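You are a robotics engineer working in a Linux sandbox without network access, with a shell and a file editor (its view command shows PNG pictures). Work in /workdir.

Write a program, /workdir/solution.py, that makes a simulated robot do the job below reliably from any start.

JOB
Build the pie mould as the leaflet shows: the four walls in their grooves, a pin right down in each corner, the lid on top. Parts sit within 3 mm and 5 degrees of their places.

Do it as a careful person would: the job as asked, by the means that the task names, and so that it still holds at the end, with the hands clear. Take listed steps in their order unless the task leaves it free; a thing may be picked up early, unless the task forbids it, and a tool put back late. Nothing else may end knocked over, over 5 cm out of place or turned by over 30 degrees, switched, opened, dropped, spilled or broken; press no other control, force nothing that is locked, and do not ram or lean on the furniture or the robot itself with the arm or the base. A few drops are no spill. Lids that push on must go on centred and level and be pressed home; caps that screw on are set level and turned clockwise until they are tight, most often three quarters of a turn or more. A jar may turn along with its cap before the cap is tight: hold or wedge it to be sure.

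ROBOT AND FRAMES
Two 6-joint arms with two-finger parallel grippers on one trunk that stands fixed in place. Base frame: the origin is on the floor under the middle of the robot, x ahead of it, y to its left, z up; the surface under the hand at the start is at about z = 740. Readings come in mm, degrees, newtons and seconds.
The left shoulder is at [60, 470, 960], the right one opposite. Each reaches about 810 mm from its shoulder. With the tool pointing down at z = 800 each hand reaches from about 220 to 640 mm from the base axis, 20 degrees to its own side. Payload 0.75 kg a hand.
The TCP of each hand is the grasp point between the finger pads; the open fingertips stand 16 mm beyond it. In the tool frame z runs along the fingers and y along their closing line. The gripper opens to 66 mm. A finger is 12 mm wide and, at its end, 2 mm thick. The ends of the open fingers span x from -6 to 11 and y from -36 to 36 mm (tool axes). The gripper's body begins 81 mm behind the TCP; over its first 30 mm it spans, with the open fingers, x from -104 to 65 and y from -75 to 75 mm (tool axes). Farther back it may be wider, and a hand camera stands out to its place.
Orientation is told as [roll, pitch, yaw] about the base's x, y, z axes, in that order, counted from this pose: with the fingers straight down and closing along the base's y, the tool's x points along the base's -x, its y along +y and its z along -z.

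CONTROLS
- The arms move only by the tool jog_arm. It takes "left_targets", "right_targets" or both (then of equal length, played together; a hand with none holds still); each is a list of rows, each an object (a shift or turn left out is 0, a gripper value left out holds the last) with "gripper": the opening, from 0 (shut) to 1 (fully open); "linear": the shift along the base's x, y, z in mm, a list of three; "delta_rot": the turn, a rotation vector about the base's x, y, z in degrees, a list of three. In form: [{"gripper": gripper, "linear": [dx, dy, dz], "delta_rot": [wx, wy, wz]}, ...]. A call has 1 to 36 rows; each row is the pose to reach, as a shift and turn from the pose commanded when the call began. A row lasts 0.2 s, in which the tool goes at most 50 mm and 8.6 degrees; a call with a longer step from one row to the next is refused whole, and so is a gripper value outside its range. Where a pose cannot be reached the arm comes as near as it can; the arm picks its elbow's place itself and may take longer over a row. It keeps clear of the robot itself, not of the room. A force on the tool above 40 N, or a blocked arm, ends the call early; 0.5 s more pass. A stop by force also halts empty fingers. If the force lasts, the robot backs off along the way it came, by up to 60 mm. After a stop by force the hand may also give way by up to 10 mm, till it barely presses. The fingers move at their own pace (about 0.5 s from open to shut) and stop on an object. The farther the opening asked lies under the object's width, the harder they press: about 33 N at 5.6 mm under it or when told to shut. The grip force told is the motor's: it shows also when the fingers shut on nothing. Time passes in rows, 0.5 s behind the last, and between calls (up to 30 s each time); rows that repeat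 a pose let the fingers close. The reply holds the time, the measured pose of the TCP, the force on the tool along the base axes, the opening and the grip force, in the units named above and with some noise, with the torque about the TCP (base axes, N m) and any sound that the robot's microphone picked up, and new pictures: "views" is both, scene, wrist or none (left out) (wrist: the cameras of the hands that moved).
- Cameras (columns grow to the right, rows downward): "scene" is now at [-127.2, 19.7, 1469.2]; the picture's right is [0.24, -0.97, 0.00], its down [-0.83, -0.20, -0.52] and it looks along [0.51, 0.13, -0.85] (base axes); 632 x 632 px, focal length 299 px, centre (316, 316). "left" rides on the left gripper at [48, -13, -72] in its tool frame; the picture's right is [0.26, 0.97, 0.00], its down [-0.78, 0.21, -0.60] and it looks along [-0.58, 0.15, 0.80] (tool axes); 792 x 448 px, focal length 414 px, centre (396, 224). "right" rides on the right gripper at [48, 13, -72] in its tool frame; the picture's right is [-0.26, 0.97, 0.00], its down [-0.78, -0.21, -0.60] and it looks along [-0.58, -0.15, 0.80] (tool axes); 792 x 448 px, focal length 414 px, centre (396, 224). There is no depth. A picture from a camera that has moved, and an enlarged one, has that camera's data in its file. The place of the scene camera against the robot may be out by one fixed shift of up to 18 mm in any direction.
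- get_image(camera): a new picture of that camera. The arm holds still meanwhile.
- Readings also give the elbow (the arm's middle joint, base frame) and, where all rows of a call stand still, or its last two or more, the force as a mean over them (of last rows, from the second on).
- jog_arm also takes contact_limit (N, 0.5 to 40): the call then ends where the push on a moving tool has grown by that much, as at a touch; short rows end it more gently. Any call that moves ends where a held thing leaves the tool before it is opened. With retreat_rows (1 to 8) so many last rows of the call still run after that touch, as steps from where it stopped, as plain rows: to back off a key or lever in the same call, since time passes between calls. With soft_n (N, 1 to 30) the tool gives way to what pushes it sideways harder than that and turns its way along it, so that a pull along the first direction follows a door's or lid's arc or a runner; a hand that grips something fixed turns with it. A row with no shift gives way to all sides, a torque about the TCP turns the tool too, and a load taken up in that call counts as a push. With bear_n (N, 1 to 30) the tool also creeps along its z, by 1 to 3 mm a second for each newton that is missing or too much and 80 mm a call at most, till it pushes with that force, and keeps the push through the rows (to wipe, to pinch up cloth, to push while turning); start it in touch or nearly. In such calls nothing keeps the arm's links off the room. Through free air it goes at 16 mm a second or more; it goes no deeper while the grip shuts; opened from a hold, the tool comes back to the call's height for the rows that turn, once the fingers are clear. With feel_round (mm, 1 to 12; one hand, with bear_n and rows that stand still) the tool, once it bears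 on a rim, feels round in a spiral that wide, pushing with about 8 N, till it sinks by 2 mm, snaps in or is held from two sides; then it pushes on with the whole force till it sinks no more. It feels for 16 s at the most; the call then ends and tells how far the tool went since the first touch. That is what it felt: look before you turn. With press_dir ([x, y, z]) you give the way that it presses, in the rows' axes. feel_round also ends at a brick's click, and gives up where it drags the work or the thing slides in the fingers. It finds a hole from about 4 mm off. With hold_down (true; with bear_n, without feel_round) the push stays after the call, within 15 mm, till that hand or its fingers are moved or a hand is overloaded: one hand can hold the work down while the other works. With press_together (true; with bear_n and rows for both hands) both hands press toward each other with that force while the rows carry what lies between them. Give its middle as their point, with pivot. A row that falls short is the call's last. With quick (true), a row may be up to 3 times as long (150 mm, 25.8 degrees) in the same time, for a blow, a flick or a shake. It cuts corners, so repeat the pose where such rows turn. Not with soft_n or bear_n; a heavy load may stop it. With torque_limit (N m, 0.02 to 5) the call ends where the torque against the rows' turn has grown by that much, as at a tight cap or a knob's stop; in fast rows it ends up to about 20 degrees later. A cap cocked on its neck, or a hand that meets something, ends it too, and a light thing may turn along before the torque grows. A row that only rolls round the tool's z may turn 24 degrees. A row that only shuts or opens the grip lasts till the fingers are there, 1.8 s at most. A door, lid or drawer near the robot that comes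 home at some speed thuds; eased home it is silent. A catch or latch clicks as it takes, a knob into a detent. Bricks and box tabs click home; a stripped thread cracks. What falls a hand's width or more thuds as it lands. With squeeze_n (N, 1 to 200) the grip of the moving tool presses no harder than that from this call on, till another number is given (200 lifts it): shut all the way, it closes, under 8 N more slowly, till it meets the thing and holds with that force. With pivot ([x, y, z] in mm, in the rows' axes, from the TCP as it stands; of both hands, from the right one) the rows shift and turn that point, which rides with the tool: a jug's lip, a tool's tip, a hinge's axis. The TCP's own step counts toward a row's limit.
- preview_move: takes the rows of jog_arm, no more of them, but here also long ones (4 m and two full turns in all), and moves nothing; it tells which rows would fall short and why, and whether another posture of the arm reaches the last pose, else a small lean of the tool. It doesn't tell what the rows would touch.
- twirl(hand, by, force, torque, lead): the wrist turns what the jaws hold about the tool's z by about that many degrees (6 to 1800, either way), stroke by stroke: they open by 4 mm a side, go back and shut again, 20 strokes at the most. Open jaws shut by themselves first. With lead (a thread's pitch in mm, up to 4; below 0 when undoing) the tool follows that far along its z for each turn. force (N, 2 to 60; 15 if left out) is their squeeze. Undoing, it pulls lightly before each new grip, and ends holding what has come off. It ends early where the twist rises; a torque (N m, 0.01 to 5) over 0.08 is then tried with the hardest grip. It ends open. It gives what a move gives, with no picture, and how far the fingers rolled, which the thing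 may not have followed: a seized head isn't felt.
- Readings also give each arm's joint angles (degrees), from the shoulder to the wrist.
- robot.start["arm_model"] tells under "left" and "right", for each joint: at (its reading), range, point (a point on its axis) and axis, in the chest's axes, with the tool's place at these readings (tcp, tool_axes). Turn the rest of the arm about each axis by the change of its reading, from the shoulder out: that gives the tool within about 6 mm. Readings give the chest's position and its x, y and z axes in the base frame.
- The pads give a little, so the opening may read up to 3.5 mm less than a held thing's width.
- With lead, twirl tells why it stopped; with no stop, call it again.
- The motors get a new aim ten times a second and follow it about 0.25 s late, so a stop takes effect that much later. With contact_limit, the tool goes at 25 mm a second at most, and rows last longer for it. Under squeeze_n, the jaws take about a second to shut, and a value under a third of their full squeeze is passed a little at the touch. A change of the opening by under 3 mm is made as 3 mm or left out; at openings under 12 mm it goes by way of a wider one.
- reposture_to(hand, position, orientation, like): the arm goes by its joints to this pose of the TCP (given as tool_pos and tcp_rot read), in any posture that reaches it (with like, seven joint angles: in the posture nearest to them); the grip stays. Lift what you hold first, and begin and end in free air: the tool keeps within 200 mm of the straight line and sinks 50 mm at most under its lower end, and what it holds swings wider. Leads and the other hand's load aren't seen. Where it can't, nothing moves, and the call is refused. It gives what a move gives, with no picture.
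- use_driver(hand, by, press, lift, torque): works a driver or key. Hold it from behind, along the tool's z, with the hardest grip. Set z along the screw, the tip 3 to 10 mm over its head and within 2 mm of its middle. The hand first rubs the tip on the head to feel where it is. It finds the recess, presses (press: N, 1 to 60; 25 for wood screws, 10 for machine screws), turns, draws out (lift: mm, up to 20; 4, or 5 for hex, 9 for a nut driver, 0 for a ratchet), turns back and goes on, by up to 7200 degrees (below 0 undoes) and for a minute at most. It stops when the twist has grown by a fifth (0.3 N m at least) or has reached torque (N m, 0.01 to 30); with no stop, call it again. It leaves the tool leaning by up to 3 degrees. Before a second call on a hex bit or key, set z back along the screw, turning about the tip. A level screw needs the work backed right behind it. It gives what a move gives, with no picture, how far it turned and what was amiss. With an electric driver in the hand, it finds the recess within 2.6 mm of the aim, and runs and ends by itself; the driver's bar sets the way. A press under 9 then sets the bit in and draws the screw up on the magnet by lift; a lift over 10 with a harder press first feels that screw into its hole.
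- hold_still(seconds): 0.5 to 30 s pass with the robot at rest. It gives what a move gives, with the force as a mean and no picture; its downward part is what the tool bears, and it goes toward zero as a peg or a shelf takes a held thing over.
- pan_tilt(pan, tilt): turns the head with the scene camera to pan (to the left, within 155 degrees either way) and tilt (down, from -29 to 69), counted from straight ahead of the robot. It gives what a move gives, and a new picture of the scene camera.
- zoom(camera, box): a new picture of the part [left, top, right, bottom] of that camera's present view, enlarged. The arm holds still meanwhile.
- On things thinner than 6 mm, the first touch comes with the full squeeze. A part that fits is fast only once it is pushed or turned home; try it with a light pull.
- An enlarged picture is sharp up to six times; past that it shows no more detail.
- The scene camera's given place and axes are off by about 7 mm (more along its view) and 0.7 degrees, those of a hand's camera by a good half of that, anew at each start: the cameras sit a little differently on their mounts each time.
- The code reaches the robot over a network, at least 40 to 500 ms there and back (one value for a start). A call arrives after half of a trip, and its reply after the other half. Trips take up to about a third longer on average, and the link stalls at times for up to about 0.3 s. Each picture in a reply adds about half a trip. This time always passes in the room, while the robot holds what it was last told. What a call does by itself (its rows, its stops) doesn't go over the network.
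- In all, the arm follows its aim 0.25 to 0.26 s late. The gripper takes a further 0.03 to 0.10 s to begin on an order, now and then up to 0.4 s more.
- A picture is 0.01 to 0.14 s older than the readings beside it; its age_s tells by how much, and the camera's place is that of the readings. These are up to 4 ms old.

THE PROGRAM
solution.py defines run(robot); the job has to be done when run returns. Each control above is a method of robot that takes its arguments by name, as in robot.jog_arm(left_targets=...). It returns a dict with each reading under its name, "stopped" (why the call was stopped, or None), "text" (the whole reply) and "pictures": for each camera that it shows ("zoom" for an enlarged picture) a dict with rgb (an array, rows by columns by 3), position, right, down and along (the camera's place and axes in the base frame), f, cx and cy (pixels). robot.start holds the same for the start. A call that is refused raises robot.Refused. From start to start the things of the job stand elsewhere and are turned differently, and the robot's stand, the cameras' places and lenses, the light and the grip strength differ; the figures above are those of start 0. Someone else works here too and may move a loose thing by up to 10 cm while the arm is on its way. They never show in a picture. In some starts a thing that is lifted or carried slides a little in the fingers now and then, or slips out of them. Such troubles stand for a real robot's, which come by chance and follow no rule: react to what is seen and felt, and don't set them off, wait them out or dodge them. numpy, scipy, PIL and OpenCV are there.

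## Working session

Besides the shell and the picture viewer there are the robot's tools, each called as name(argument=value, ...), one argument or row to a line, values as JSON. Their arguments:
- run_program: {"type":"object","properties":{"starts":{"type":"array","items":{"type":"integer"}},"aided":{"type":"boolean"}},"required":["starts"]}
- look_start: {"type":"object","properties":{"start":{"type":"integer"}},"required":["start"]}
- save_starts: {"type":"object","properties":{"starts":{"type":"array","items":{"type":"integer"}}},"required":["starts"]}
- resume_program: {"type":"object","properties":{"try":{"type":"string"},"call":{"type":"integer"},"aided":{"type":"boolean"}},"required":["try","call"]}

Start 0 reads:
clock: 0.0
left_tool_pos: [386.4, 376.8, 1021.6]
left_tcp_rot: [0.2, 1.2, -0.1]
left_ft_force: [0.0, -0.4, 0.2]
left_wrist_torque: [0.02, 0.0, 0.0]
left_finger_gap: 65.9
left_grasp_force: 0.0
left_joint angles: [15.9, -2.6, 0.0, 100.4, 0.1, 83.4, 15.7]
left_elbow: [104.9, 457.0, 1262.1]
right_tool_pos: [286.2, -30.8, 1040.1]
right_tcp_rot: [-1.1, 0.7, 0.5]
right_ft_force: [0.8, 1.2, 1.2]
right_wrist_torque: [-0.05, 0.0, -0.01]
right_finger_gap: 65.9
right_grasp_force: 0.0
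right_joint angles: [62.7, 30.3, 0.0, 49.9, 0.2, 101.0, 62.2]
right_elbow: [153.0, -290.1, 1189.2]
chest position: [-0.1, -0.0, 959.9]
chest axes: [[1.0, -0.0004, 0.0], [0.0004, 1.0, 0.0], [0.0, 0.0, 1.0]]
head pan, tilt: [13.8, 58.4]
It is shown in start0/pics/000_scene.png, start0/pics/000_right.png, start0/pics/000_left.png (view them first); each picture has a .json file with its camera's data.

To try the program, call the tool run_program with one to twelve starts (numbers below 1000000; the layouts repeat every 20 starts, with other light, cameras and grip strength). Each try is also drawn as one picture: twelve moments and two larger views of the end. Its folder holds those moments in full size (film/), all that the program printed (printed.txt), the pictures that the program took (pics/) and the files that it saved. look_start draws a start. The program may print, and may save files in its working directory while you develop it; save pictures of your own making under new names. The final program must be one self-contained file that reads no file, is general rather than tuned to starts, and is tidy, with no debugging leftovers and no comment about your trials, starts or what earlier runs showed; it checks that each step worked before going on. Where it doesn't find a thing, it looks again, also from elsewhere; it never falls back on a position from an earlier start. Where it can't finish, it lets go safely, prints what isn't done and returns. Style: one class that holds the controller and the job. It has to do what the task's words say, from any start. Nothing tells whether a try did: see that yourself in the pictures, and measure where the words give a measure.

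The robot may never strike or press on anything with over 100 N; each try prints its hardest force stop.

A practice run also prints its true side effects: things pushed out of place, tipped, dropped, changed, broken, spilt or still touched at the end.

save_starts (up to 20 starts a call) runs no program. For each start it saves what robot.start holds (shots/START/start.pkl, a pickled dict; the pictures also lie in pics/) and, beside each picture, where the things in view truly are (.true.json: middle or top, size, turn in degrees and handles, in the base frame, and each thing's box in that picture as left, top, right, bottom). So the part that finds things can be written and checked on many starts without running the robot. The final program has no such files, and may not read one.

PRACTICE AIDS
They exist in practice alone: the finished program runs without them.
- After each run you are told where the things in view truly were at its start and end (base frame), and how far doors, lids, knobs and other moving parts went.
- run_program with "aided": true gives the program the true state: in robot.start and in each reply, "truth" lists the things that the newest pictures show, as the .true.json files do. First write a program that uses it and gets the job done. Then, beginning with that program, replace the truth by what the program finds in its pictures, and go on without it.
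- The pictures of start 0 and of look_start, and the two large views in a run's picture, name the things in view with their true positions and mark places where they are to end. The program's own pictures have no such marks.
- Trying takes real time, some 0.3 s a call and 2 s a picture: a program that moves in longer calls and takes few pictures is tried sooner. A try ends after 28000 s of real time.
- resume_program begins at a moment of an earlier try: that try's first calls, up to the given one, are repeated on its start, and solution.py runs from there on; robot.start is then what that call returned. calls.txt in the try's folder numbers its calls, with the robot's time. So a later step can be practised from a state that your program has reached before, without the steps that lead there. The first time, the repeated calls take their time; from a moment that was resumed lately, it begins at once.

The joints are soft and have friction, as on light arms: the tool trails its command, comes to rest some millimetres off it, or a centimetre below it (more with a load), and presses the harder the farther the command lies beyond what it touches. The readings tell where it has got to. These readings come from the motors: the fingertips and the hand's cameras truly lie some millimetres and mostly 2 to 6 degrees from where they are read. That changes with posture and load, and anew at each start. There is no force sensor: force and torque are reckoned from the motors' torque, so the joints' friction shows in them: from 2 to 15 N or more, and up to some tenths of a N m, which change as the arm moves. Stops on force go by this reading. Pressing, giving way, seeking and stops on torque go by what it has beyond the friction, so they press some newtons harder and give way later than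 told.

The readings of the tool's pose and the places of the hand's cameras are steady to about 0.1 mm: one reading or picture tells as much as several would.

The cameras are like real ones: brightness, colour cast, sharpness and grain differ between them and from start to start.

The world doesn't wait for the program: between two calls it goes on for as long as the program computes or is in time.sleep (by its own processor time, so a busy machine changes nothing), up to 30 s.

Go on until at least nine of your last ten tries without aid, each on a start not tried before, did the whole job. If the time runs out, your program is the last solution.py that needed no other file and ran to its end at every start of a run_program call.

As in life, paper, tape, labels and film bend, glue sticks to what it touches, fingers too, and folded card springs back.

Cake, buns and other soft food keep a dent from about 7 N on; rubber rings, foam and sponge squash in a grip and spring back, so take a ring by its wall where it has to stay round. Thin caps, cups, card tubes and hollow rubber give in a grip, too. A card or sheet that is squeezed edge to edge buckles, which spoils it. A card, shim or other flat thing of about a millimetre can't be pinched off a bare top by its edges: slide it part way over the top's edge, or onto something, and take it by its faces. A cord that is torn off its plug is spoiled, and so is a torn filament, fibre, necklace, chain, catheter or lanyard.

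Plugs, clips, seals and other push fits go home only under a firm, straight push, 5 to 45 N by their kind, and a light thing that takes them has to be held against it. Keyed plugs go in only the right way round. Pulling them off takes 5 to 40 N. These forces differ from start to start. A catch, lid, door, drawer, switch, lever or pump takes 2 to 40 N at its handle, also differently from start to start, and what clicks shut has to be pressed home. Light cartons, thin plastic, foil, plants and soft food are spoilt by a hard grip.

```bash
cd /workdir; ls -laR . | head -50; for f in start0/pics/*.json; do echo $f; cat $f; echo; done; nproc; free -g; python3 -c "import cv2, scipy, numpy; print(cv2.__version__, scipy.__version__, numpy.__version__)"; python3 --version; pip list 2>/dev/null
```

```text
.:
total 16
drwxr-xr-x  4 agent agent 4096 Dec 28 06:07 .
drwxr-xr-x 22 root  root  4096 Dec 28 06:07 ..
drwxr-xr-x  2 agent agent 4096 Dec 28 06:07 pics
drwxr-xr-x  3 agent agent 4096 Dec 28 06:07 start0

./pics:
total 8
drwxr-xr-x 2 agent agent 4096 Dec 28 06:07 .
drwxr-xr-x 4 agent agent 4096 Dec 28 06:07 ..

./start0:
total 12
drwxr-xr-x 3 agent agent 4096 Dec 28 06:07 .
drwxr-xr-x 4 agent agent 4096 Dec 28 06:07 ..
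drwxr-xr-x 2 agent agent 4096 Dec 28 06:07 pics

./start0/pics:
total 1628
drwxr-xr-x 2 agent agent   4096 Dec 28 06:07 .
drwxr-xr-x 3 agent agent   4096 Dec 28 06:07 ..
-rw-r--r-- 1 agent agent    195 Jan  1  1970 000_left.json
-rw-r--r-- 1 agent agent 450083 Jan  1  1970 000_left.png
-rw-r--r-- 1 agent agent    195 Jan  1  1970 000_right.json
-rw-r--r-- 1 agent agent 503346 Jan  1  1970 000_right.png
-rw-r--r-- 1 agent agent    195 Jan  1  1970 000_scene.json
-rw-r--r-- 1 agent agent 688194 Jan  1  1970 000_scene.png
start0/pics/000_left.json
{"position": [339.0, 364.1, 1093.9], "right": [-0.254, 0.9671, 0.0086], "down": [0.7877, 0.2017, 0.5822], "along": [0.5613, 0.1547, -0.8131], "f": 414.0, "cx": 396.0, "cy": 224.0, "age_s": 0.037}
start0/pics/000_right.json
{"position": [238.9, -17.1, 1112.1], "right": [0.2474, 0.9687, -0.0213], "down": [0.7842, -0.1873, 0.5915], "along": [0.569, -0.163, -0.806], "f": 414.0, "cx": 396.0, "cy": 224.0, "age_s": 0.033}
start0/pics/000_scene.json
{"position": [-127.2, 19.7, 1469.2], "right": [0.2386, -0.9711, 0.0], "down": [-0.827, -0.2032, -0.5243], "along": [0.5091, 0.1251, -0.8515], "f": 298.7, "cx": 316.0, "cy": 316.0, "age_s": 0.052}
2
               total        used        free      shared  buff/cache   available
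Mem:               3           0           3           0           0           3
Swap:              0           0           0
4.12.0 1.16.1 2.3.5
Python 3.13.15
```

View /workdir/start0/pics/000_scene.png

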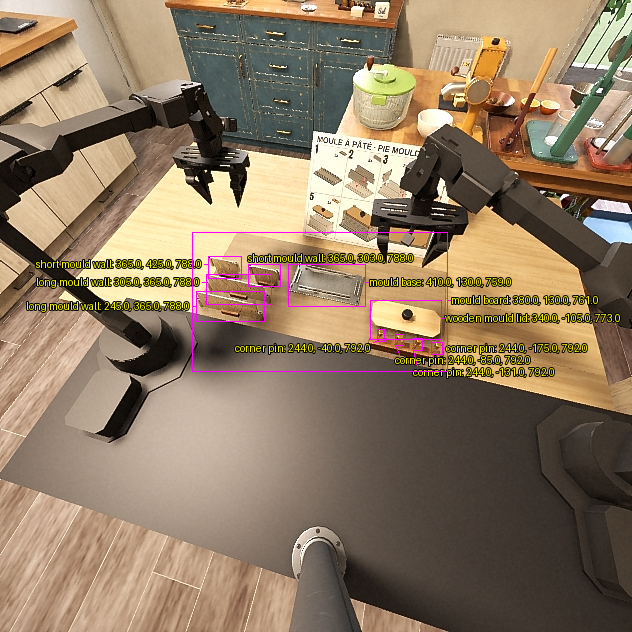

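View /workdir/start0/pics/000_right.png

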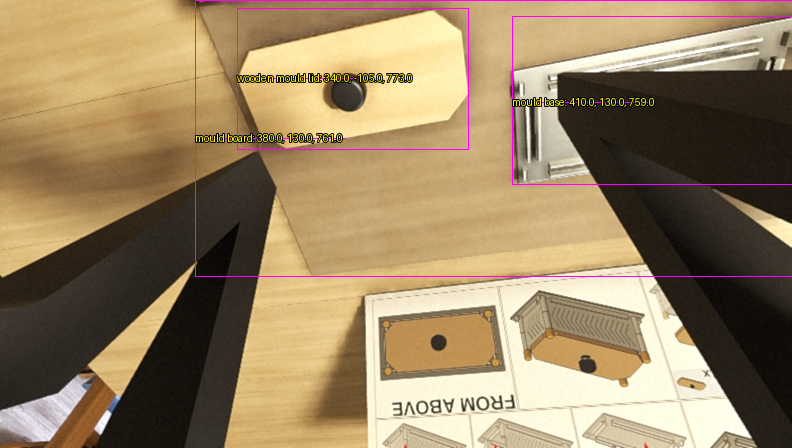

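View /workdir/start0/pics/000_left.png

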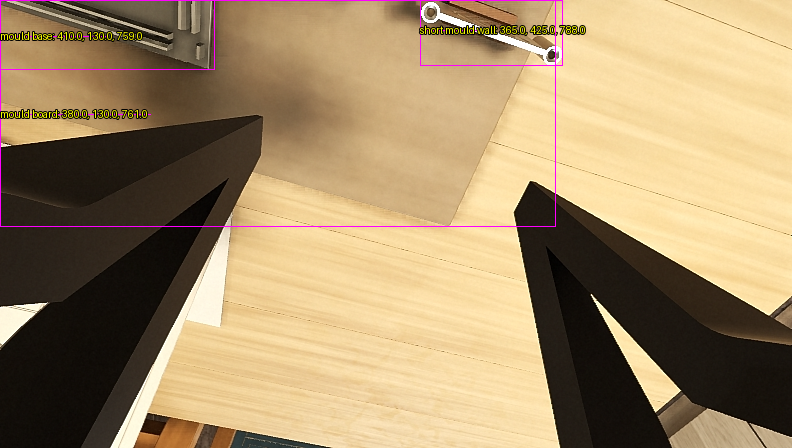

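save_starts(
  starts=[0,1,2,3,4,5,6,7,8,9,10,11,12,13,14,15,16,17,18,19],
)

```text
shots/0: start.pkl, pics/000_scene.true.json, pics/000_right.true.json, pics/000_left.true.json
shots/1: start.pkl, pics/000_scene.true.json, pics/000_right.true.json, pics/000_left.true.json
shots/2: start.pkl, pics/000_scene.true.json, pics/000_right.true.json, pics/000_left.true.json
shots/3: start.pkl, pics/000_scene.true.json, pics/000_right.true.json, pics/000_left.true.json
shots/4: start.pkl, pics/000_scene.true.json, pics/000_right.true.json, pics/000_left.true.json
shots/5: start.pkl, pics/000_scene.true.json, pics/000_right.true.json, pics/000_left.true.json
shots/6: start.pkl, pics/000_scene.true.json, pics/000_right.true.json, pics/000_left.true.json
shots/7: start.pkl, pics/000_scene.true.json, pics/000_right.true.json, pics/000_left.true.json
shots/8: start.pkl, pics/000_scene.true.json, pics/000_right.true.json, pics/000_left.true.json
shots/9: start.pkl, pics/000_scene.true.json, pics/000_right.true.json, pics/000_left.true.json
shots/10: start.pkl, pics/000_scene.true.json, pics/000_right.true.json, pics/000_left.true.json
shots/11: start.pkl, pics/000_scene.true.json, pics/000_right.true.json, pics/000_left.true.json
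shots/12: start.pkl, pics/000_scene.true.json, pics/000_right.true.json, pics/000_left.true.json
shots/13: start.pkl, pics/000_scene.true.json, pics/000_right.true.json, pics/000_left.true.json
shots/14: start.pkl, pics/000_scene.true.json, pics/000_right.true.json, pics/000_left.true.json
shots/15: start.pkl, pics/000_scene.true.json, pics/000_right.true.json, pics/000_left.true.json
shots/16: start.pkl, pics/000_scene.true.json, pics/000_right.true.json, pics/000_left.true.json
shots/17: start.pkl, pics/000_scene.true.json, pics/000_right.true.json, pics/000_left.true.json
shots/18: start.pkl, pics/000_scene.true.json, pics/000_right.true.json, pics/000_left.true.json
shots/19: start.pkl, pics/000_scene.true.json, pics/000_right.true.json, pics/000_left.true.json
```

```bash
cd /workdir; ls shots/0 shots/0/pics; cat shots/0/pics/000_scene.true.json; echo; python3 -c "
import pickle
d=pickle.load(open('shots/0/start.pkl','rb'))
for k,v in d.items():
    if k=='pictures':
        for c,p in v.items(): print(c,{a:(b if a!='rgb' else b.shape) for a,b in p.items()})
    else: print(k,':',v)
"
```

```text
shots/0:
pics
start.pkl

shots/0/pics:
000_left.json
000_left.png
000_left.true.json
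000_right.json
000_right.png
000_right.true.json
000_scene.json
000_scene.png
000_scene.true.json
{"time_s": 0.0, "things": [{"name": "long mould wall", "centre": [245.0, 365.0, 788.0], "size": [191.0, 11.0, 72.0], "yaw": -90.0, "tilt": 0, "foot_top_z": [752.0, 824.0], "box": [196, 291, 264, 321]}, {"name": "short mould wall", "centre": [365.0, 425.0, 788.0], "size": [91.0, 11.0, 72.0], "yaw": -90.0, "tilt": 0, "foot_top_z": [752.0, 824.0], "box": [208, 256, 241, 278]}, {"name": "long mould wall", "centre": [305.0, 365.0, 788.0], "size": [191.0, 11.0, 72.0], "yaw": -90.0, "tilt": 0, "foot_top_z": [752.0, 824.0], "box": [206, 274, 271, 304]}, {"name": "short mould wall", "centre": [365.0, 303.0, 788.0], "size": [91.0, 11.0, 72.0], "yaw": -90.0, "tilt": 0, "foot_top_z": [752.0, 824.0], "box": [248, 264, 280, 286]}, {"name": "corner pin", "centre": [244.0, -40.0, 792.0], "size": [13.0, 13.0, 80.0], "yaw": -90.0, "tilt": 1, "foot_top_z": [752.0, 832.0], "box": [377, 329, 384, 341]}, {"name": "corner pin", "centre": [244.0, -85.0, 792.0], "size": [13.0, 13.0, 80.0], "yaw": -90.0, "tilt": 1, "foot_top_z": [752.0, 832.0], "box": [395, 334, 403, 345]}, {"name": "corner pin", "centre": [244.0, -131.0, 792.0], "size": [13.0, 13.0, 80.0], "yaw": -90.0, "tilt": 1, "foot_top_z": [752.0, 832.0], "box": [413, 338, 422, 350]}, {"name": "corner pin", "centre": [244.0, -175.0, 792.0], "size": [13.0, 13.0, 80.0], "yaw": -90.0, "tilt": 1, "foot_top_z": [752.0, 832.0], "box": [431, 342, 442, 354]}, {"name": "wooden mould lid", "centre": [340.0, -105.0, 773.0], "size": [186.0, 86.0, 42.0], "yaw": -90.0, "tilt": 0, "foot_top_z": [752.0, 794.0], "box": [370, 300, 441, 339]}, {"name": "mould board", "centre": [380.0, 130.0, 761.0], "size": [690.0, 340.0, 42.0], "yaw": -90.0, "tilt": 0, "foot_top_z":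 [740.0, 782.0], "box": [192, 232, 447, 371]}, {"name": "mould base", "centre": [410.0, 130.0, 759.0], "size": [208.0, 108.0, 14.0], "yaw": -90.0, "tilt": 0, "foot_top_z": [752.0, 766.0], "box": [288, 264, 365, 306]}]}
stopped : None
text : clock: 0.0
left_tool_pos: [386.4, 376.8, 1021.6]
left_tcp_rot: [0.2, 1.2, -0.1]
left_ft_force: [0.0, -0.4, 0.2]
left_wrist_torque: [0.02, 0.0, 0.0]
left_finger_gap: 65.9
left_grasp_force: 0.0
left_joint angles: [15.9, -2.6, 0.0, 100.4, 0.1, 83.4, 15.7]
left_elbow: [104.9, 457.0, 1262.1]
right_tool_pos: [286.2, -30.8, 1040.1]
right_tcp_rot: [-1.1, 0.7, 0.5]
right_ft_force: [0.8, 1.2, 1.2]
right_wrist_torque: [-0.05, 0.0, -0.01]
right_finger_gap: 65.9
right_grasp_force: 0.0
right_joint angles: [62.7, 30.3, 0.0, 49.9, 0.2, 101.0, 62.2]
right_elbow: [153.0, -290.1, 1189.2]
chest position: [-0.1, -0.0, 959.9]
chest axes: [[1.0, -0.0004, 0.0], [0.0004, 1.0, 0.0], [0.0, 0.0, 1.0]]
head pan, tilt: [13.8, 58.4]
clock : 0.0
left_tool_pos : [386.4, 376.8, 1021.6]
left_tcp_rot : [0.2, 1.2, -0.1]
left_ft_force : [0.0, -0.4, 0.2]
left_wrist_torque : [0.02, 0.0, 0.0]
left_finger_gap : 65.9
left_grasp_force : 0.0
left_joint angles : [15.9, -2.6, 0.0, 100.4, 0.1, 83.4, 15.7]
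left_elbow : [104.9, 457.0, 1262.1]
right_tool_pos : [286.2, -30.8, 1040.1]
right_tcp_rot : [-1.1, 0.7, 0.5]
right_ft_force : [0.8, 1.2, 1.2]
right_wrist_torque : [-0.05, 0.0, -0.01]
right_finger_gap : 65.9
right_grasp_force : 0.0
right_joint angles : [62.7, 30.3, 0.0, 49.9, 0.2, 101.0, 62.2]
right_elbow : [153.0, -290.1, 1189.2]
chest position : [-0.1, -0.0, 959.9]
chest axes : [[1.0, -0.0004, 0.0], [0.0004, 1.0, 0.0], [0.0, 0.0, 1.0]]
head pan, tilt : [13.8, 58.4]
scene {'position': array([-127.2,   19.7, 1469.2]), 'right': array([ 0.2386, -0.9711,  0.    ]), 'down': array([-0.827 , -0.2032, -0.5243]), 'along': array([ 0.5091,  0.1251, -0.8515]), 'f': 298.7, 'cx': 316.0, 'cy': 316.0, 'age_s': 0.052, 'rgb': (632, 632, 3)}
right {'position': array([ 238.9,  -17.1, 1112.1]), 'right': array([ 0.2474,  0.9687, -0.0213]), 'down': array([ 0.7842, -0.1873,  0.5915]), 'along': array([ 0.569, -0.163, -0.806]), 'f': 414.0, 'cx': 396.0, 'cy': 224.0, 'age_s': 0.033, 'rgb': (448, 792, 3)}
left {'position': array([ 339. ,  364.1, 1093.9]), 'right': array([-0.254 ,  0.9671,  0.0086]), 'down': array([0.7877, 0.2017, 0.5822]), 'along': array([ 0.5613,  0.1547, -0.8131]), 'f': 414.0, 'cx': 396.0, 'cy': 224.0, 'age_s': 0.037, 'rgb': (448, 792, 3)}
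arm_model : {'left': {'at': [15.85, -2.56, 0.0, 100.42, 0.1, 83.35, 15.73], 'range': [[-175.0, 175.0], [-104.0, 70.0], [0.0, 0.0], [2.0, 178.0], [-175.0, 175.0], [-105.0, 126.0], [-175.0, 175.0]], 'point': [[60.0, 470.0, -48.0], [60.0, 470.0, 0.0], [60.0, 470.0, 0.0], [104.3, 457.4, 302.4], [294.9, 403.3, 275.0], [390.2, 376.2, 261.3], [388.0, 376.7, 156.6]], 'axis': [[0.0, 0.0, -1.0], [0.2732, 0.962, 0.0], [0.0, 0.0, 0.0], [0.2732, 0.962, 0.0], [-0.9529, 0.2706, 0.1368], [0.273, 0.962, -0.0017], [0.0209, -0.0042, 0.9998]], 'slides': [False, False, False, False, False, False, False], 'tcp': [386.1, 377.1, 61.6], 'tool_axes': [[-0.9998, 0.0011, 0.0201], [0.0011, 1.0, 0.0042], [-0.0201, 0.0042, -0.9998]]}, 'right': {'at': [62.73, 30.32, 0.0, 49.92, 0.16, 101.04, 62.17], 'range': [[-175.0, 175.0], [-104.0, 70.0], [0.0, 0.0], [2.0, 178.0], [-175.0, 175.0], [-105.0, 126.0], [-175.0, 175.0]], 'point': [[60.0, -470.0, -48.1], [60.0, -470.0, 0.0], [60.0, -470.0, 0.0], [152.9, -289.7, 228.9], [243.3, -114.5, 262.8], [288.4, -26.9, 279.8], [287.1, -28.9, 175.0]], 'axis': [[0.0, 0.0, 1.0], [-0.8888, 0.4582, 0.0], [0.0, 0.0, 0.0], [-0.8888, 0.4582, 0.0], [0.4516, 0.876, 0.1695], [-0.8891, 0.4578, 0.0027], [-0.0127, -0.0187, -0.9997]], 'slides': [False, False, False, False, False, False, False], 'tcp': [286.0, -30.6, 80.1], 'tool_axes': [[-0.9999, -0.0094, 0.0121], [-0.0096, 0.9998, -0.0186], [-0.0119, -0.0187, -0.9998]]}}
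```

```bash
cd /workdir; python3 -c "
import json
for s in range(20):
    d=json.load(open(f'shots/{s}/pics/000_scene.true.json'))
    print(s)
    things = d if isinstance(d,list) else d.get('things',d)
    for t in things:
        print('   ',{k:v for k,v in t.items() if k!='box'})
" | head -150
```

```text
0
    {'name': 'long mould wall', 'centre': [245.0, 365.0, 788.0], 'size': [191.0, 11.0, 72.0], 'yaw': -90.0, 'tilt': 0, 'foot_top_z': [752.0, 824.0]}
    {'name': 'short mould wall', 'centre': [365.0, 425.0, 788.0], 'size': [91.0, 11.0, 72.0], 'yaw': -90.0, 'tilt': 0, 'foot_top_z': [752.0, 824.0]}
    {'name': 'long mould wall', 'centre': [305.0, 365.0, 788.0], 'size': [191.0, 11.0, 72.0], 'yaw': -90.0, 'tilt': 0, 'foot_top_z': [752.0, 824.0]}
    {'name': 'short mould wall', 'centre': [365.0, 303.0, 788.0], 'size': [91.0, 11.0, 72.0], 'yaw': -90.0, 'tilt': 0, 'foot_top_z': [752.0, 824.0]}
    {'name': 'corner pin', 'centre': [244.0, -40.0, 792.0], 'size': [13.0, 13.0, 80.0], 'yaw': -90.0, 'tilt': 1, 'foot_top_z': [752.0, 832.0]}
    {'name': 'corner pin', 'centre': [244.0, -85.0, 792.0], 'size': [13.0, 13.0, 80.0], 'yaw': -90.0, 'tilt': 1, 'foot_top_z': [752.0, 832.0]}
    {'name': 'corner pin', 'centre': [244.0, -131.0, 792.0], 'size': [13.0, 13.0, 80.0], 'yaw': -90.0, 'tilt': 1, 'foot_top_z': [752.0, 832.0]}
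    {'name': 'corner pin', 'centre': [244.0, -175.0, 792.0], 'size': [13.0, 13.0, 80.0], 'yaw': -90.0, 'tilt': 1, 'foot_top_z': [752.0, 832.0]}
    {'name': 'wooden mould lid', 'centre': [340.0, -105.0, 773.0], 'size': [186.0, 86.0, 42.0], 'yaw': -90.0, 'tilt': 0, 'foot_top_z': [752.0, 794.0]}
    {'name': 'mould board', 'centre': [380.0, 130.0, 761.0], 'size': [690.0, 340.0, 42.0], 'yaw': -90.0, 'tilt': 0, 'foot_top_z': [740.0, 782.0]}
    {'name': 'mould base', 'centre': [410.0, 130.0, 759.0], 'size': [208.0, 108.0, 14.0], 'yaw': -90.0, 'tilt': 0, 'foot_top_z': [752.0, 766.0]}
1
    {'name': 'long mould wall', 'centre': [295.0, 215.0, 788.0], 'size': [191.0, 11.0, 72.0], 'yaw': -90.0, 'tilt': 0, 'foot_top_z': [752.0, 824.0]}
    {'name': 'short mould wall', 'centre': [415.0, 275.0, 788.0], 'size': [91.0, 11.0, 72.0], 'yaw': -90.0, 'tilt': 0, 'foot_top_z': [752.0, 824.0]}
    {'name': 'long mould wall', 'centre': [355.0, 215.0, 788.0], 'size': [191.0, 11.0, 72.0], 'yaw': -90.0, 'tilt': 0, 'foot_top_z': [752.0, 824.0]}
    {'name': 'short mould wall', 'centre': [415.0, 153.0, 788.0], 'size': [91.0, 11.0, 72.0], 'yaw': -90.0, 'tilt': 0, 'foot_top_z': [752.0, 824.0]}
    {'name': 'corner pin', 'centre': [294.0, -190.0, 792.0], 'size': [13.0, 13.0, 80.0], 'yaw': -90.0, 'tilt': 1, 'foot_top_z': [752.0, 832.0]}
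    {'name': 'corner pin', 'centre': [294.0, -235.0, 792.0], 'size': [13.0, 13.0, 80.0], 'yaw': -90.0, 'tilt': 1, 'foot_top_z': [752.0, 832.0]}
    {'name': 'corner pin', 'centre': [294.0, -281.0, 792.0], 'size': [13.0, 13.0, 80.0], 'yaw': -90.0, 'tilt': 1, 'foot_top_z': [752.0, 832.0]}
    {'name': 'corner pin', 'centre': [294.0, -325.0, 792.0], 'size': [13.0, 13.0, 80.0], 'yaw': -90.0, 'tilt': 1, 'foot_top_z': [752.0, 832.0]}
    {'name': 'wooden mould lid', 'centre': [390.0, -255.0, 773.0], 'size': [186.0, 86.0, 42.0], 'yaw': -90.0, 'tilt': 0, 'foot_top_z': [752.0, 794.0]}
    {'name': 'mould board', 'centre': [430.0, -20.0, 761.0], 'size': [690.0, 340.0, 42.0], 'yaw': -90.0, 'tilt': 0, 'foot_top_z': [740.0, 782.0]}
    {'name': 'mould base', 'centre': [460.0, -20.0, 759.0], 'size': [208.0, 108.0, 14.0], 'yaw': -90.0, 'tilt': 0, 'foot_top_z': [752.0, 766.0]}
2
    {'name': 'long mould wall', 'centre': [395.0, 265.0, 788.0], 'size': [191.0, 11.0, 72.0], 'yaw': -90.0, 'tilt': 0, 'foot_top_z': [752.0, 824.0]}
    {'name': 'short mould wall', 'centre': [515.0, 325.0, 788.0], 'size': [91.0, 11.0, 72.0], 'yaw': -90.0, 'tilt': 0, 'foot_top_z': [752.0, 824.0]}
    {'name': 'long mould wall', 'centre': [455.0, 265.0, 788.0], 'size': [191.0, 11.0, 72.0], 'yaw': -90.0, 'tilt': 0, 'foot_top_z': [752.0, 824.0]}
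    {'name': 'short mould wall', 'centre': [515.0, 203.0, 788.0], 'size': [91.0, 11.0, 72.0], 'yaw': -90.0, 'tilt': 0, 'foot_top_z': [752.0, 824.0]}
    {'name': 'corner pin', 'centre': [394.0, -140.0, 792.0], 'size': [13.0, 13.0, 80.0], 'yaw': -90.0, 'tilt': 1, 'foot_top_z': [752.0, 832.0]}
    {'name': 'corner pin', 'centre': [394.0, -185.0, 792.0], 'size': [13.0, 13.0, 80.0], 'yaw': -90.0, 'tilt': 1, 'foot_top_z': [752.0, 832.0]}
    {'name': 'corner pin', 'centre': [394.0, -231.0, 792.0], 'size': [13.0, 13.0, 80.0], 'yaw': -90.0, 'tilt': 1, 'foot_top_z': [752.0, 832.0]}
    {'name': 'corner pin', 'centre': [394.0, -275.0, 792.0], 'size': [13.0, 13.0, 80.0], 'yaw': -90.0, 'tilt': 1, 'foot_top_z': [752.0, 832.0]}
    {'name': 'wooden mould lid', 'centre': [490.0, -205.0, 773.0], 'size': [186.0, 86.0, 42.0], 'yaw': -90.0, 'tilt': 0, 'foot_top_z': [752.0, 794.0]}
    {'name': 'mould board', 'centre': [530.0, 30.0, 761.0], 'size': [690.0, 340.0, 42.0], 'yaw': -90.0, 'tilt': 0, 'foot_top_z': [740.0, 782.0]}
    {'name': 'mould base', 'centre': [560.0, 30.0, 759.0], 'size': [208.0, 108.0, 14.0], 'yaw': -90.0, 'tilt': 0, 'foot_top_z': [752.0, 766.0]}
3
    {'name': 'long mould wall', 'centre': [395.0, 365.0, 788.0], 'size': [191.0, 11.0, 72.0], 'yaw': -90.0, 'tilt': 0, 'foot_top_z': [752.0, 824.0]}
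    {'name': 'short mould wall', 'centre': [515.0, 425.0, 788.0], 'size': [91.0, 11.0, 72.0], 'yaw': -90.0, 'tilt': 0, 'foot_top_z': [752.0, 824.0]}
    {'name': 'long mould wall', 'centre': [455.0, 365.0, 788.0], 'size': [191.0, 11.0, 72.0], 'yaw': -90.0, 'tilt': 0, 'foot_top_z': [752.0, 824.0]}
    {'name': 'short mould wall', 'centre': [515.0, 303.0, 788.0], 'size': [91.0, 11.0, 72.0], 'yaw': -90.0, 'tilt': 0, 'foot_top_z': [752.0, 824.0]}
    {'name': 'corner pin', 'centre': [394.0, -40.0, 792.0], 'size': [13.0, 13.0, 80.0], 'yaw': -90.0, 'tilt': 1, 'foot_top_z': [752.0, 832.0]}
    {'name': 'corner pin', 'centre': [394.0, -85.0, 792.0], 'size': [13.0, 13.0, 80.0], 'yaw': -90.0, 'tilt': 1, 'foot_top_z': [752.0, 832.0]}
    {'name': 'corner pin', 'centre': [394.0, -131.0, 792.0], 'size': [13.0, 13.0, 80.0], 'yaw': -90.0, 'tilt': 1, 'foot_top_z': [752.0, 832.0]}
    {'name': 'corner pin', 'centre': [394.0, -175.0, 792.0], 'size': [13.0, 13.0, 80.0], 'yaw': -90.0, 'tilt': 1, 'foot_top_z': [752.0, 832.0]}
    {'name': 'wooden mould lid', 'centre': [490.0, -105.0, 773.0], 'size': [186.0, 86.0, 42.0], 'yaw': -90.0, 'tilt': 0, 'foot_top_z': [752.0, 794.0]}
    {'name': 'mould board', 'centre': [530.0, 130.0, 761.0], 'size': [690.0, 340.0, 42.0], 'yaw': -90.0, 'tilt': 0, 'foot_top_z': [740.0, 782.0]}
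    {'name': 'mould base', 'centre': [560.0, 130.0, 759.0], 'size': [208.0, 108.0, 14.0], 'yaw': -90.0, 'tilt': 0, 'foot_top_z': [752.0, 766.0]}
4
    {'name': 'long mould wall', 'centre': [295.0, 265.0, 788.0], 'size': [191.0, 11.0, 72.0], 'yaw': -90.0, 'tilt': 0, 'foot_top_z': [752.0, 824.0]}
    {'name': 'short mould wall', 'centre': [415.0, 325.0, 788.0], 'size': [91.0, 11.0, 72.0], 'yaw': -90.0, 'tilt': 0, 'foot_top_z': [752.0, 824.0]}
    {'name': 'long mould wall', 'centre': [355.0, 265.0, 788.0], 'size': [191.0, 11.0, 72.0], 'yaw': -90.0, 'tilt': 0, 'foot_top_z': [752.0, 824.0]}
    {'name': 'short mould wall', 'centre': [415.0, 203.0, 788.0], 'size': [91.0, 11.0, 72.0], 'yaw': -90.0, 'tilt': 0, 'foot_top_z': [752.0, 824.0]}
    {'name': 'corner pin', 'centre': [294.0, -140.0, 792.0], 'size': [13.0, 13.0, 80.0], 'yaw': -90.0, 'tilt': 1, 'foot_top_z': [752.0, 832.0]}
    {'name': 'corner pin', 'centre': [294.0, -185.0, 792.0], 'size': [13.0, 13.0, 80.0], 'yaw': -90.0, 'tilt': 1, 'foot_top_z': [752.0, 832.0]}
    {'name': 'corner pin', 'centre': [294.0, -231.0, 792.0], 'size': [13.0, 13.0, 80.0], 'yaw': -90.0, 'tilt': 1, 'foot_top_z': [752.0, 832.0]}
    {'name': 'corner pin', 'centre': [294.0, -275.0, 792.0], 'size': [13.0, 13.0, 80.0], 'yaw': -90.0, 'tilt': 1, 'foot_top_z': [752.0, 832.0]}
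    {'name': 'wooden mould lid', 'centre': [390.0, -205.0, 773.0], 'size': [186.0, 86.0, 42.0], 'yaw': -90.0, 'tilt': 0, 'foot_top_z': [752.0, 794.0]}
    {'name': 'mould board', 'centre': [430.0, 30.0, 761.0], 'size': [690.0, 340.0, 42.0], 'yaw': -90.0, 'tilt': 0, 'foot_top_z': [740.0, 782.0]}
    {'name': 'mould base', 'centre': [460.0, 30.0, 759.0], 'size': [208.0, 108.0, 14.0], 'yaw': -90.0, 'tilt': 0, 'foot_top_z': [752.0, 766.0]}
5
    {'name': 'long mould wall', 'centre': [295.0, 265.0, 788.0], 'size': [191.0, 11.0, 72.0], 'yaw': -90.0, 'tilt': 0, 'foot_top_z': [752.0, 824.0]}
    {'name': 'short mould wall', 'centre': [415.0, 325.0, 788.0], 'size': [91.0, 11.0, 72.0], 'yaw': -90.0, 'tilt': 0, 'foot_top_z': [752.0, 824.0]}
    {'name': 'long mould wall', 'centre': [355.0, 265.0, 788.0], 'size': [191.0, 11.0, 72.0], 'yaw': -90.0, 'tilt': 0, 'foot_top_z': [752.0, 824.0]}
    {'name': 'short mould wall', 'centre': [415.0, 203.0, 788.0], 'size': [91.0, 11.0, 72.0], 'yaw': -90.0, 'tilt': 0, 'foot_top_z': [752.0, 824.0]}
    {'name': 'corner pin', 'centre': [294.0, -140.0, 792.0], 'size': [13.0, 13.0, 80.0], 'yaw': -90.0, 'tilt': 1, 'foot_top_z': [752.0, 832.0]}
    {'name': 'corner pin', 'centre': [294.0, -185.0, 792.0], 'size': [13.0, 13.0, 80.0], 'yaw': -90.0, 'tilt': 1, 'foot_top_z': [752.0, 832.0]}
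    {'name': 'corner pin', 'centre': [294.0, -231.0, 792.0], 'size': [13.0, 13.0, 80.0], 'yaw': -90.0, 'tilt': 1, 'foot_top_z': [752.0, 832.0]}
    {'name': 'corner pin', 'centre': [294.0, -275.0, 792.0], 'size': [13.0, 13.0, 80.0], 'yaw': -90.0, 'tilt': 1, 'foot_top_z': [752.0, 832.0]}
    {'name': 'wooden mould lid', 'centre': [390.0, -205.0, 773.0], 'size': [186.0, 86.0, 42.0], 'yaw': -90.0, 'tilt': 0, 'foot_top_z': [752.0, 794.0]}
    {'name': 'mould board', 'centre': [430.0, 30.0, 761.0], 'size': [690.0, 340.0, 42.0], 'yaw': -90.0, 'tilt': 0, 'foot_top_z': [740.0, 782.0]}
    {'name': 'mould base', 'centre': [460.0, 30.0, 759.0], 'size': [208.0, 108.0, 14.0], 'yaw': -90.0, 'tilt': 0, 'foot_top_z': [752.0, 766.0]}
6
    {'name': 'long mould wall', 'centre': [345.0, 365.0, 788.0], 'size': [191.0, 11.0, 72.0], 'yaw': -90.0, 'tilt': 0, 'foot_top_z': [752.0, 824.0]}
    {'name': 'short mould wall', 'centre': [465.0, 425.0, 788.0], 'size': [91.0, 11.0, 72.0], 'yaw': -90.0, 'tilt': 0, 'foot_top_z': [752.0, 824.0]}
    {'name': 'long mould wall', 'centre': [405.0, 365.0, 788.0], 'size': [191.0, 11.0, 72.0], 'yaw': -90.0, 'tilt': 0, 'foot_top_z': [752.0, 824.0]}
    {'name': 'short mould wall', 'centre': [465.0, 303.0, 788.0], 'size': [91.0, 11.0, 72.0], 'yaw': -90.0, 'tilt': 0, 'foot_top_z': [752.0, 824.0]}
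    {'name': 'corner pin', 'centre': [344.0, -40.0, 792.0], 'size': [13.0, 13.0, 80.0], 'yaw': -90.0, 'tilt': 1, 'foot_top_z': [752.0, 832.0]}
    {'name': 'corner pin', 'centre': [344.0, -85.0, 792.0], 'size': [13.0, 13.0, 80.0], 'yaw': -90.0, 'tilt': 1, 'foot_top_z': [752.0, 832.0]}
    {'name': 'corner pin', 'centre': [344.0, -131.0, 792.0], 'size': [13.0, 13.0, 80.0], 'yaw': -90.0, 'tilt': 1, 'foot_top_z': [752.0, 832.0]}
    {'name': 'corner pin', 'centre': [344.0, -175.0, 792.0], 'size': [13.0, 13.0, 80.0], 'yaw': -90.0, 'tilt': 1, 'foot_top_z': [752.0, 832.0]}
    {'name': 'wooden mould lid', 'centre': [440.0, -105.0, 773.0], 'size': [186.0, 86.0, 42.0], 'yaw': -90.0, 'tilt': 0, 'foot_top_z': [752.0, 794.0]}
    {'name': 'mould board', 'centre': [480.0, 130.0, 761.0], 'size': [690.0, 340.0, 42.0], 'yaw': -90.0, 'tilt': 0, 'foot_top_z': [740.0, 782.0]}
    {'name': 'mould base', 'centre': [510.0, 130.0, 759.0], 'size': [208.0, 108.0, 14.0], 'yaw': -90.0, 'tilt': 0, 'foot_top_z': [752.0, 766.0]}
7
    {'name': 'long mould wall', 'centre': [295.0, 365.0, 788.0], 'size': [191.0, 11.0, 72.0], 'yaw': -90.0, 'tilt': 0, 'foot_top_z': [752.0, 824.0]}
    {'name': 'short mould wall', 'centre': [415.0, 425.0, 788.0], 'size': [91.0, 11.0, 72.0], 'yaw': -90.0, 'tilt': 0, 'foot_top_z': [752.0, 824.0]}
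    {'name': 'long mould wall', 'centre': [355.0, 365.0, 788.0], 'size': [191.0, 11.0, 72.0], 'yaw': -90.0, 'tilt': 0, 'foot_top_z': [752.0, 824.0]}
    {'name': 'short mould wall', 'centre': [415.0, 303.0, 788.0], 'size': [91.0, 11.0, 72.0], 'yaw': -90.0, 'tilt': 0, 'foot_top_z': [752.0, 824.0]}
    {'name': 'corner pin', 'centre': [294.0, -40.0, 792.0], 'size': [13.0, 13.0, 80.0], 'yaw': -90.0, 'tilt': 1, 'foot_top_z': [752.0, 832.0]}
    {'name': 'corner pin', 'centre': [294.0, -85.0, 792.0], 'size': [13.0, 13.0, 80.0], 'yaw': -90.0, 'tilt': 1, 'foot_top_z': [752.0, 832.0]}
    {'name': 'corner pin', 'centre': [294.0, -131.0, 792.0], 'size': [13.0, 13.0, 80.0], 'yaw': -90.0, 'tilt': 1, 'foot_top_z': [752.0, 832.0]}
    {'name': 'corner pin', 'centre': [294.0, -175.0, 792.0], 'size': [13.0, 13.0, 80.0], 'yaw': -90.0, 'tilt': 1, 'foot_top_z': [752.0, 832.0]}
    {'name': 'wooden mould lid', 'centre': [390.0, -105.0, 773.0], 'size': [186.0, 86.0, 42.0], 'yaw': -90.0, 'tilt': 0, 'foot_top_z': [752.0, 794.0]}
    {'name': 'mould board', 'centre': [430.0, 130.0, 761.0], 'size': [690.0, 340.0, 42.0], 'yaw': -90.0, 'tilt': 0, 'foot_top_z': [740.0, 782.0]}
    {'name': 'mould base', 'centre': [460.0, 130.0, 759.0], 'size': [208.0, 108.0, 14.0], 'yaw': -90.0, 'tilt': 0, 'foot_top_z': [752.0, 766.0]}
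    {'name': 'leaflet', 'centre': [738.0, 29.0, 873.0], 'size': [420.0, 193.0, 265.0], 'yaw': -85.0, 'tilt': 0, 'foot_top_z': [740.0, 1005.0]}
8
    {'name': 'long mould wall', 'centre': [245.0, 315.0, 788.0], 'size': [191.0, 11.0, 72.0], 'yaw': -90.0, 'tilt': 0, 'foot_top_z': [752.0, 824.0]}
    {'name': 'short mould wall', 'centre': [365.0, 375.0, 788.0], 'size': [91.0, 11.0, 72.0], 'yaw': -90.0, 'tilt': 0, 'foot_top_z': [752.0, 824.0]}
    {'name': 'long mould wall', 'centre': [305.0, 315.0, 788.0], 'size': [191.0, 11.0, 72.0], 'yaw': -90.0, 'tilt': 0, 'foot_top_z': [752.0, 824.0]}
    {'name': 'short mould wall', 'centre': [365.0, 253.0, 788.0], 'size': [91.0, 11.0, 72.0], 'yaw': -90.0, 'tilt': 0, 'foot_top_z': [752.0, 824.0]}
    {'name': 'corner pin', 'centre': [244.0, -90.0, 792.0], 'size': [13.0, 13.0, 80.0], 'yaw': -90.0, 'tilt': 1, 'foot_top_z': [752.0, 832.0]}
    {'name': 'corner pin', 'centre': [244.0, -135.0, 792.0], 'size': [13.0, 13.0, 80.0], 'yaw': -90.0, 'tilt': 1, 'foot_top_z': [752.0, 832.0]}
    {'name': 'corner pin', 'centre': [244.0, -181.0, 792.0], 'size': [13.0, 13.0, 80.0], 'yaw': -90.0, 'tilt': 1, 'foot_top_z': [752.0, 832.0]}
    {'name': 'corner pin', 'centre': [244.0, -225.0, 792.0], 'size': [13.0, 13.0, 80.0], 'yaw': -90.0, 'tilt': 1, 'foot_top_z': [752.0, 832.0]}
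    {'name': 'wooden mould lid', 'centre': [340.0, -155.0, 773.0], 'size': [186.0, 86.0, 42.0], 'yaw': -90.0, 'tilt': 0, 'foot_top_z': [752.0, 794.0]}
    {'name': 'mould base', 'centre': [410.0, 80.0, 759.0], 'size': [208.0, 108.0, 14.0], 'yaw': -90.0, 'tilt': 0, 'foot_top_z': [752.0, 766.0]}
    {'name': 'mould board', 'centre': [380.0, 80.0, 761.0], 'size': [690.0, 340.0, 42.0], 'yaw': -90.0, 'tilt': 0, 'foot_top_z': [740.0, 782.0]}
    {'name': 'leaflet', 'centre': [696.0, 108.0, 873.0], 'size': [420.0, 193.0, 265.0], 'yaw': -83.0, 'tilt': 0, 'foot_top_z': [740.0, 1005.0]}
9
    {'name': 'long mould wall', 'centre': [445.0, 265.0, 788.0], 'size': [191.0, 11.0, 72.0], 'yaw': -90.0, 'tilt': 0, 'foot_top_z': [752.0, 824.0]}
    {'name': 'short mould wall', 'centre': [565.0, 325.0, 788.0], 'size': [91.0, 11.0, 72.0], 'yaw': -90.0, 'tilt': 0, 'foot_top_z': [752.0, 824.0]}
    {'name': 'long mould wall', 'centre': [505.0, 265.0, 788.0], 'size': [191.0, 11.0, 72.0], 'yaw': -90.0, 'tilt': 0, 'foot_top_z': [752.0, 824.0]}
    {'name': 'short mould wall', 'centre': [565.0, 203.0, 788.0], 'size': [91.0, 11.0, 72.0], 'yaw': -90.0, 'tilt': 0, 'foot_top_z': [752.0, 824.0]}
    {'name': 'corner pin', 'centre': [444.0, -140.0, 792.0], 'size': [13.0, 13.0, 80.0], 'yaw': -90.0, 'tilt': 1, 'foot_top_z': [752.0, 832.0]}
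    {'name': 'corner pin', 'centre': [444.0, -186.0, 792.0], 'size': [13.0, 13.0, 80.0], 'yaw': -90.0, 'tilt': 1, 'foot_top_z': [752.0, 832.0]}
    {'name': 'corner pin', 'centre': [444.0, -231.0, 792.0], 'size': [13.0, 13.0, 80.0], 'yaw': -90.0, 'tilt': 1, 'foot_top_z': [752.0, 832.0]}
    {'name': 'corner pin', 'centre': [444.0, -275.0, 792.0], 'size': [13.0, 13.0, 80.0], 'yaw': -90.0, 'tilt': 1, 'foot_top_z': [752.0, 832.0]}
    {'name': 'wooden mould lid', 'centre': [540.0, -205.0, 773.0], 'size': [186.0, 86.0, 42.0], 'yaw': -90.0, 'tilt': 0, 'foot_top_z': [752.0, 794.0]}
    {'name': 'mould board', 'centre': [580.0, 30.0, 761.0], 'size': [690.0, 340.0, 42.0], 'yaw': -90.0, 'tilt': 0, 'foot_top_z': [740.0, 782.0]}
    {'name': 'mould base', 'centre': [610.0, 30.0, 759.0], 'size': [208.0, 108.0, 14.0], 'yaw': -90.0, 'tilt': 0, 'foot_top_z': [752.0, 766.0]}
10
    {'name': 'long mould wall', 'centre': [345.0, 165.0, 788.0], 'size': [191.0, 11.0, 72.0], 'yaw': -90.0, 'tilt': 0, 'foot_top_z': [752.0, 824.0]}
    {'name': 'short mould wall', 'centre': [465.0, 225.0, 788.0], 'size': [91.0, 11.0, 72.0], 'yaw': -90.0, 'tilt': 0, 'foot_top_z': [752.0, 824.0]}
    {'name': 'long mould wall', 'centre': [405.0, 165.0, 788.0], 'size': [191.0, 11.0, 72.0], 'yaw': -90.0, 'tilt': 0, 'foot_top_z': [752.0, 824.0]}
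    {'name': 'short mould wall', 'centre': [465.0, 103.0, 788.0], 'size': [91.0, 11.0, 72.0], 'yaw': -90.0, 'tilt': 0, 'foot_top_z': [752.0, 824.0]}
    {'name': 'corner pin', 'centre': [344.0, -330.0, 792.0], 'size': [13.0, 13.0, 80.0], 'yaw': -90.0, 'tilt': 1, 'foot_top_z': [752.0, 832.0]}
    {'name': 'corner pin', 'centre': [344.0, -375.0, 792.0], 'size': [13.0, 13.0, 80.0], 'yaw': -90.0, 'tilt': 1, 'foot_top_z': [752.0, 832.0]}
    {'name': 'wooden mould lid', 'centre': [440.0, -305.0, 773.0], 'size': [186.0, 86.0, 42.0], 'yaw': -90.0, 'tilt': 0, 'foot_top_z': [752.0, 794.0]}
    {'name': 'mould board', 'centre': [480.0, -70.0, 761.0], 'size': [690.0, 340.0, 42.0], 'yaw': -90.0, 'tilt': 0, 'foot_top_z': [740.0, 782.0]}
    {'name': 'mould base', 'centre': [510.0, -70.0, 759.0], 'size': [208.0, 108.0, 14.0], 'yaw': -90.0, 'tilt': 0, 'foot_top_z': [752.0, 766.0]}
11
    {'name': 'long mould wall', 'centre': [345.0, 265.0, 788.0], 'size': [191.0, 11.0, 72.0], 'yaw': -90.0, 'tilt': 0, 'foot_top_z': [752.0, 824.0]}
    {'name': 'short mould wall', 'centre': [465.0, 325.0, 788.0], 'size': [91.0, 11.0, 72.0], 'yaw': -90.0, 'tilt': 0, 'foot_top_z': [752.0, 824.0]}
    {'name': 'long mould wall', 'centre': [405.0, 265.0, 788.0], 'size': [191.0, 11.0, 72.0], 'yaw': -90.0, 'tilt': 0, 'foot_top_z': [752.0, 824.0]}
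    {'name': 'short mould wall', 'centre': [465.0, 203.0, 788.0], 'size': [91.0, 11.0, 72.0], 'yaw': -90.0, 'tilt': 0, 'foot_top_z': [752.0, 824.0]}
    {'name': 'corner pin', 'centre': [344.0, -140.0, 792.0], 'size': [13.0, 13.0, 80.0], 'yaw': -90.0, 'tilt': 1, 'foot_top_z': [752.0, 832.0]}
    {'name': 'corner pin', 'centre': [344.0, -185.0, 792.0], 'size': [13.0, 13.0, 80.0], 'yaw': -90.0, 'tilt': 1, 'foot_top_z': [752.0, 832.0]}
    {'name': 'corner pin', 'centre': [344.0, -231.0, 792.0], 'size': [13.0, 13.0, 80.0], 'yaw': -90.0, 'tilt': 1, 'foot_top_z': [752.0, 832.0]}
    {'name': 'corner pin', 'centre': [344.0, -275.0, 792.0], 'size': [13.0, 13.0, 80.0], 'yaw': -90.0, 'tilt': 1, 'foot_top_z': [752.0, 832.0]}
    {'name': 'wooden mould lid', 'centre': [440.0, -205.0, 773.0], 'size': [186.0, 86.0, 42.0], 'yaw': -90.0, 'tilt': 0, 'foot_top_z': [752.0, 794.0]}
    {'name': 'mould board', 'centre': [480.0, 30.0, 761.0], 'size': [690.0, 340.0, 42.0], 'yaw': -90.0, 'tilt': 0, 'foot_top_z': [740.0, 782.0]}
    {'name': 'mould base', 'centre': [510.0, 30.0, 759.0], 'size': [208.0, 108.0, 14.0], 'yaw': -90.0, 'tilt': 0, 'foot_top_z': [752.0, 766.0]}
12
    {'name': 'long mould wall', 'centre': [395.0, 215.0, 788.0], 'size': [191.0, 11.0, 72.0], 'yaw': -90.0, 'tilt': 0, 'foot_top_z': [752.0, 824.0]}
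    {'name': 'short mould wall', 'centre': [515.0, 275.0, 788.0], 'size': [91.0, 11.0, 72.0], 'yaw': -90.0, 'tilt': 0, 'foot_top_z': [752.0, 824.0]}
    {'name': 'long mould wall', 'centre': [455.0, 215.0, 788.0], 'size': [191.0, 11.0, 72.0], 'yaw': -90.0, 'tilt': 0, 'foot_top_z': [752.0, 824.0]}
    {'name': 'short mould wall', 'centre': [515.0, 153.0, 788.0], 'size': [91.0, 11.0, 72.0], 'yaw': -90.0, 'tilt': 0, 'foot_top_z': [752.0, 824.0]}
    {'name': 'corner pin', 'centre': [394.0, -190.0, 792.0], 'size': [13.0, 13.0, 80.0], 'yaw': -90.0, 'tilt': 1, 'foot_top_z': [752.0, 832.0]}Exception ignored on flushing sys.stdout:
BrokenPipeError: [Errno 32] Broken pipe
```

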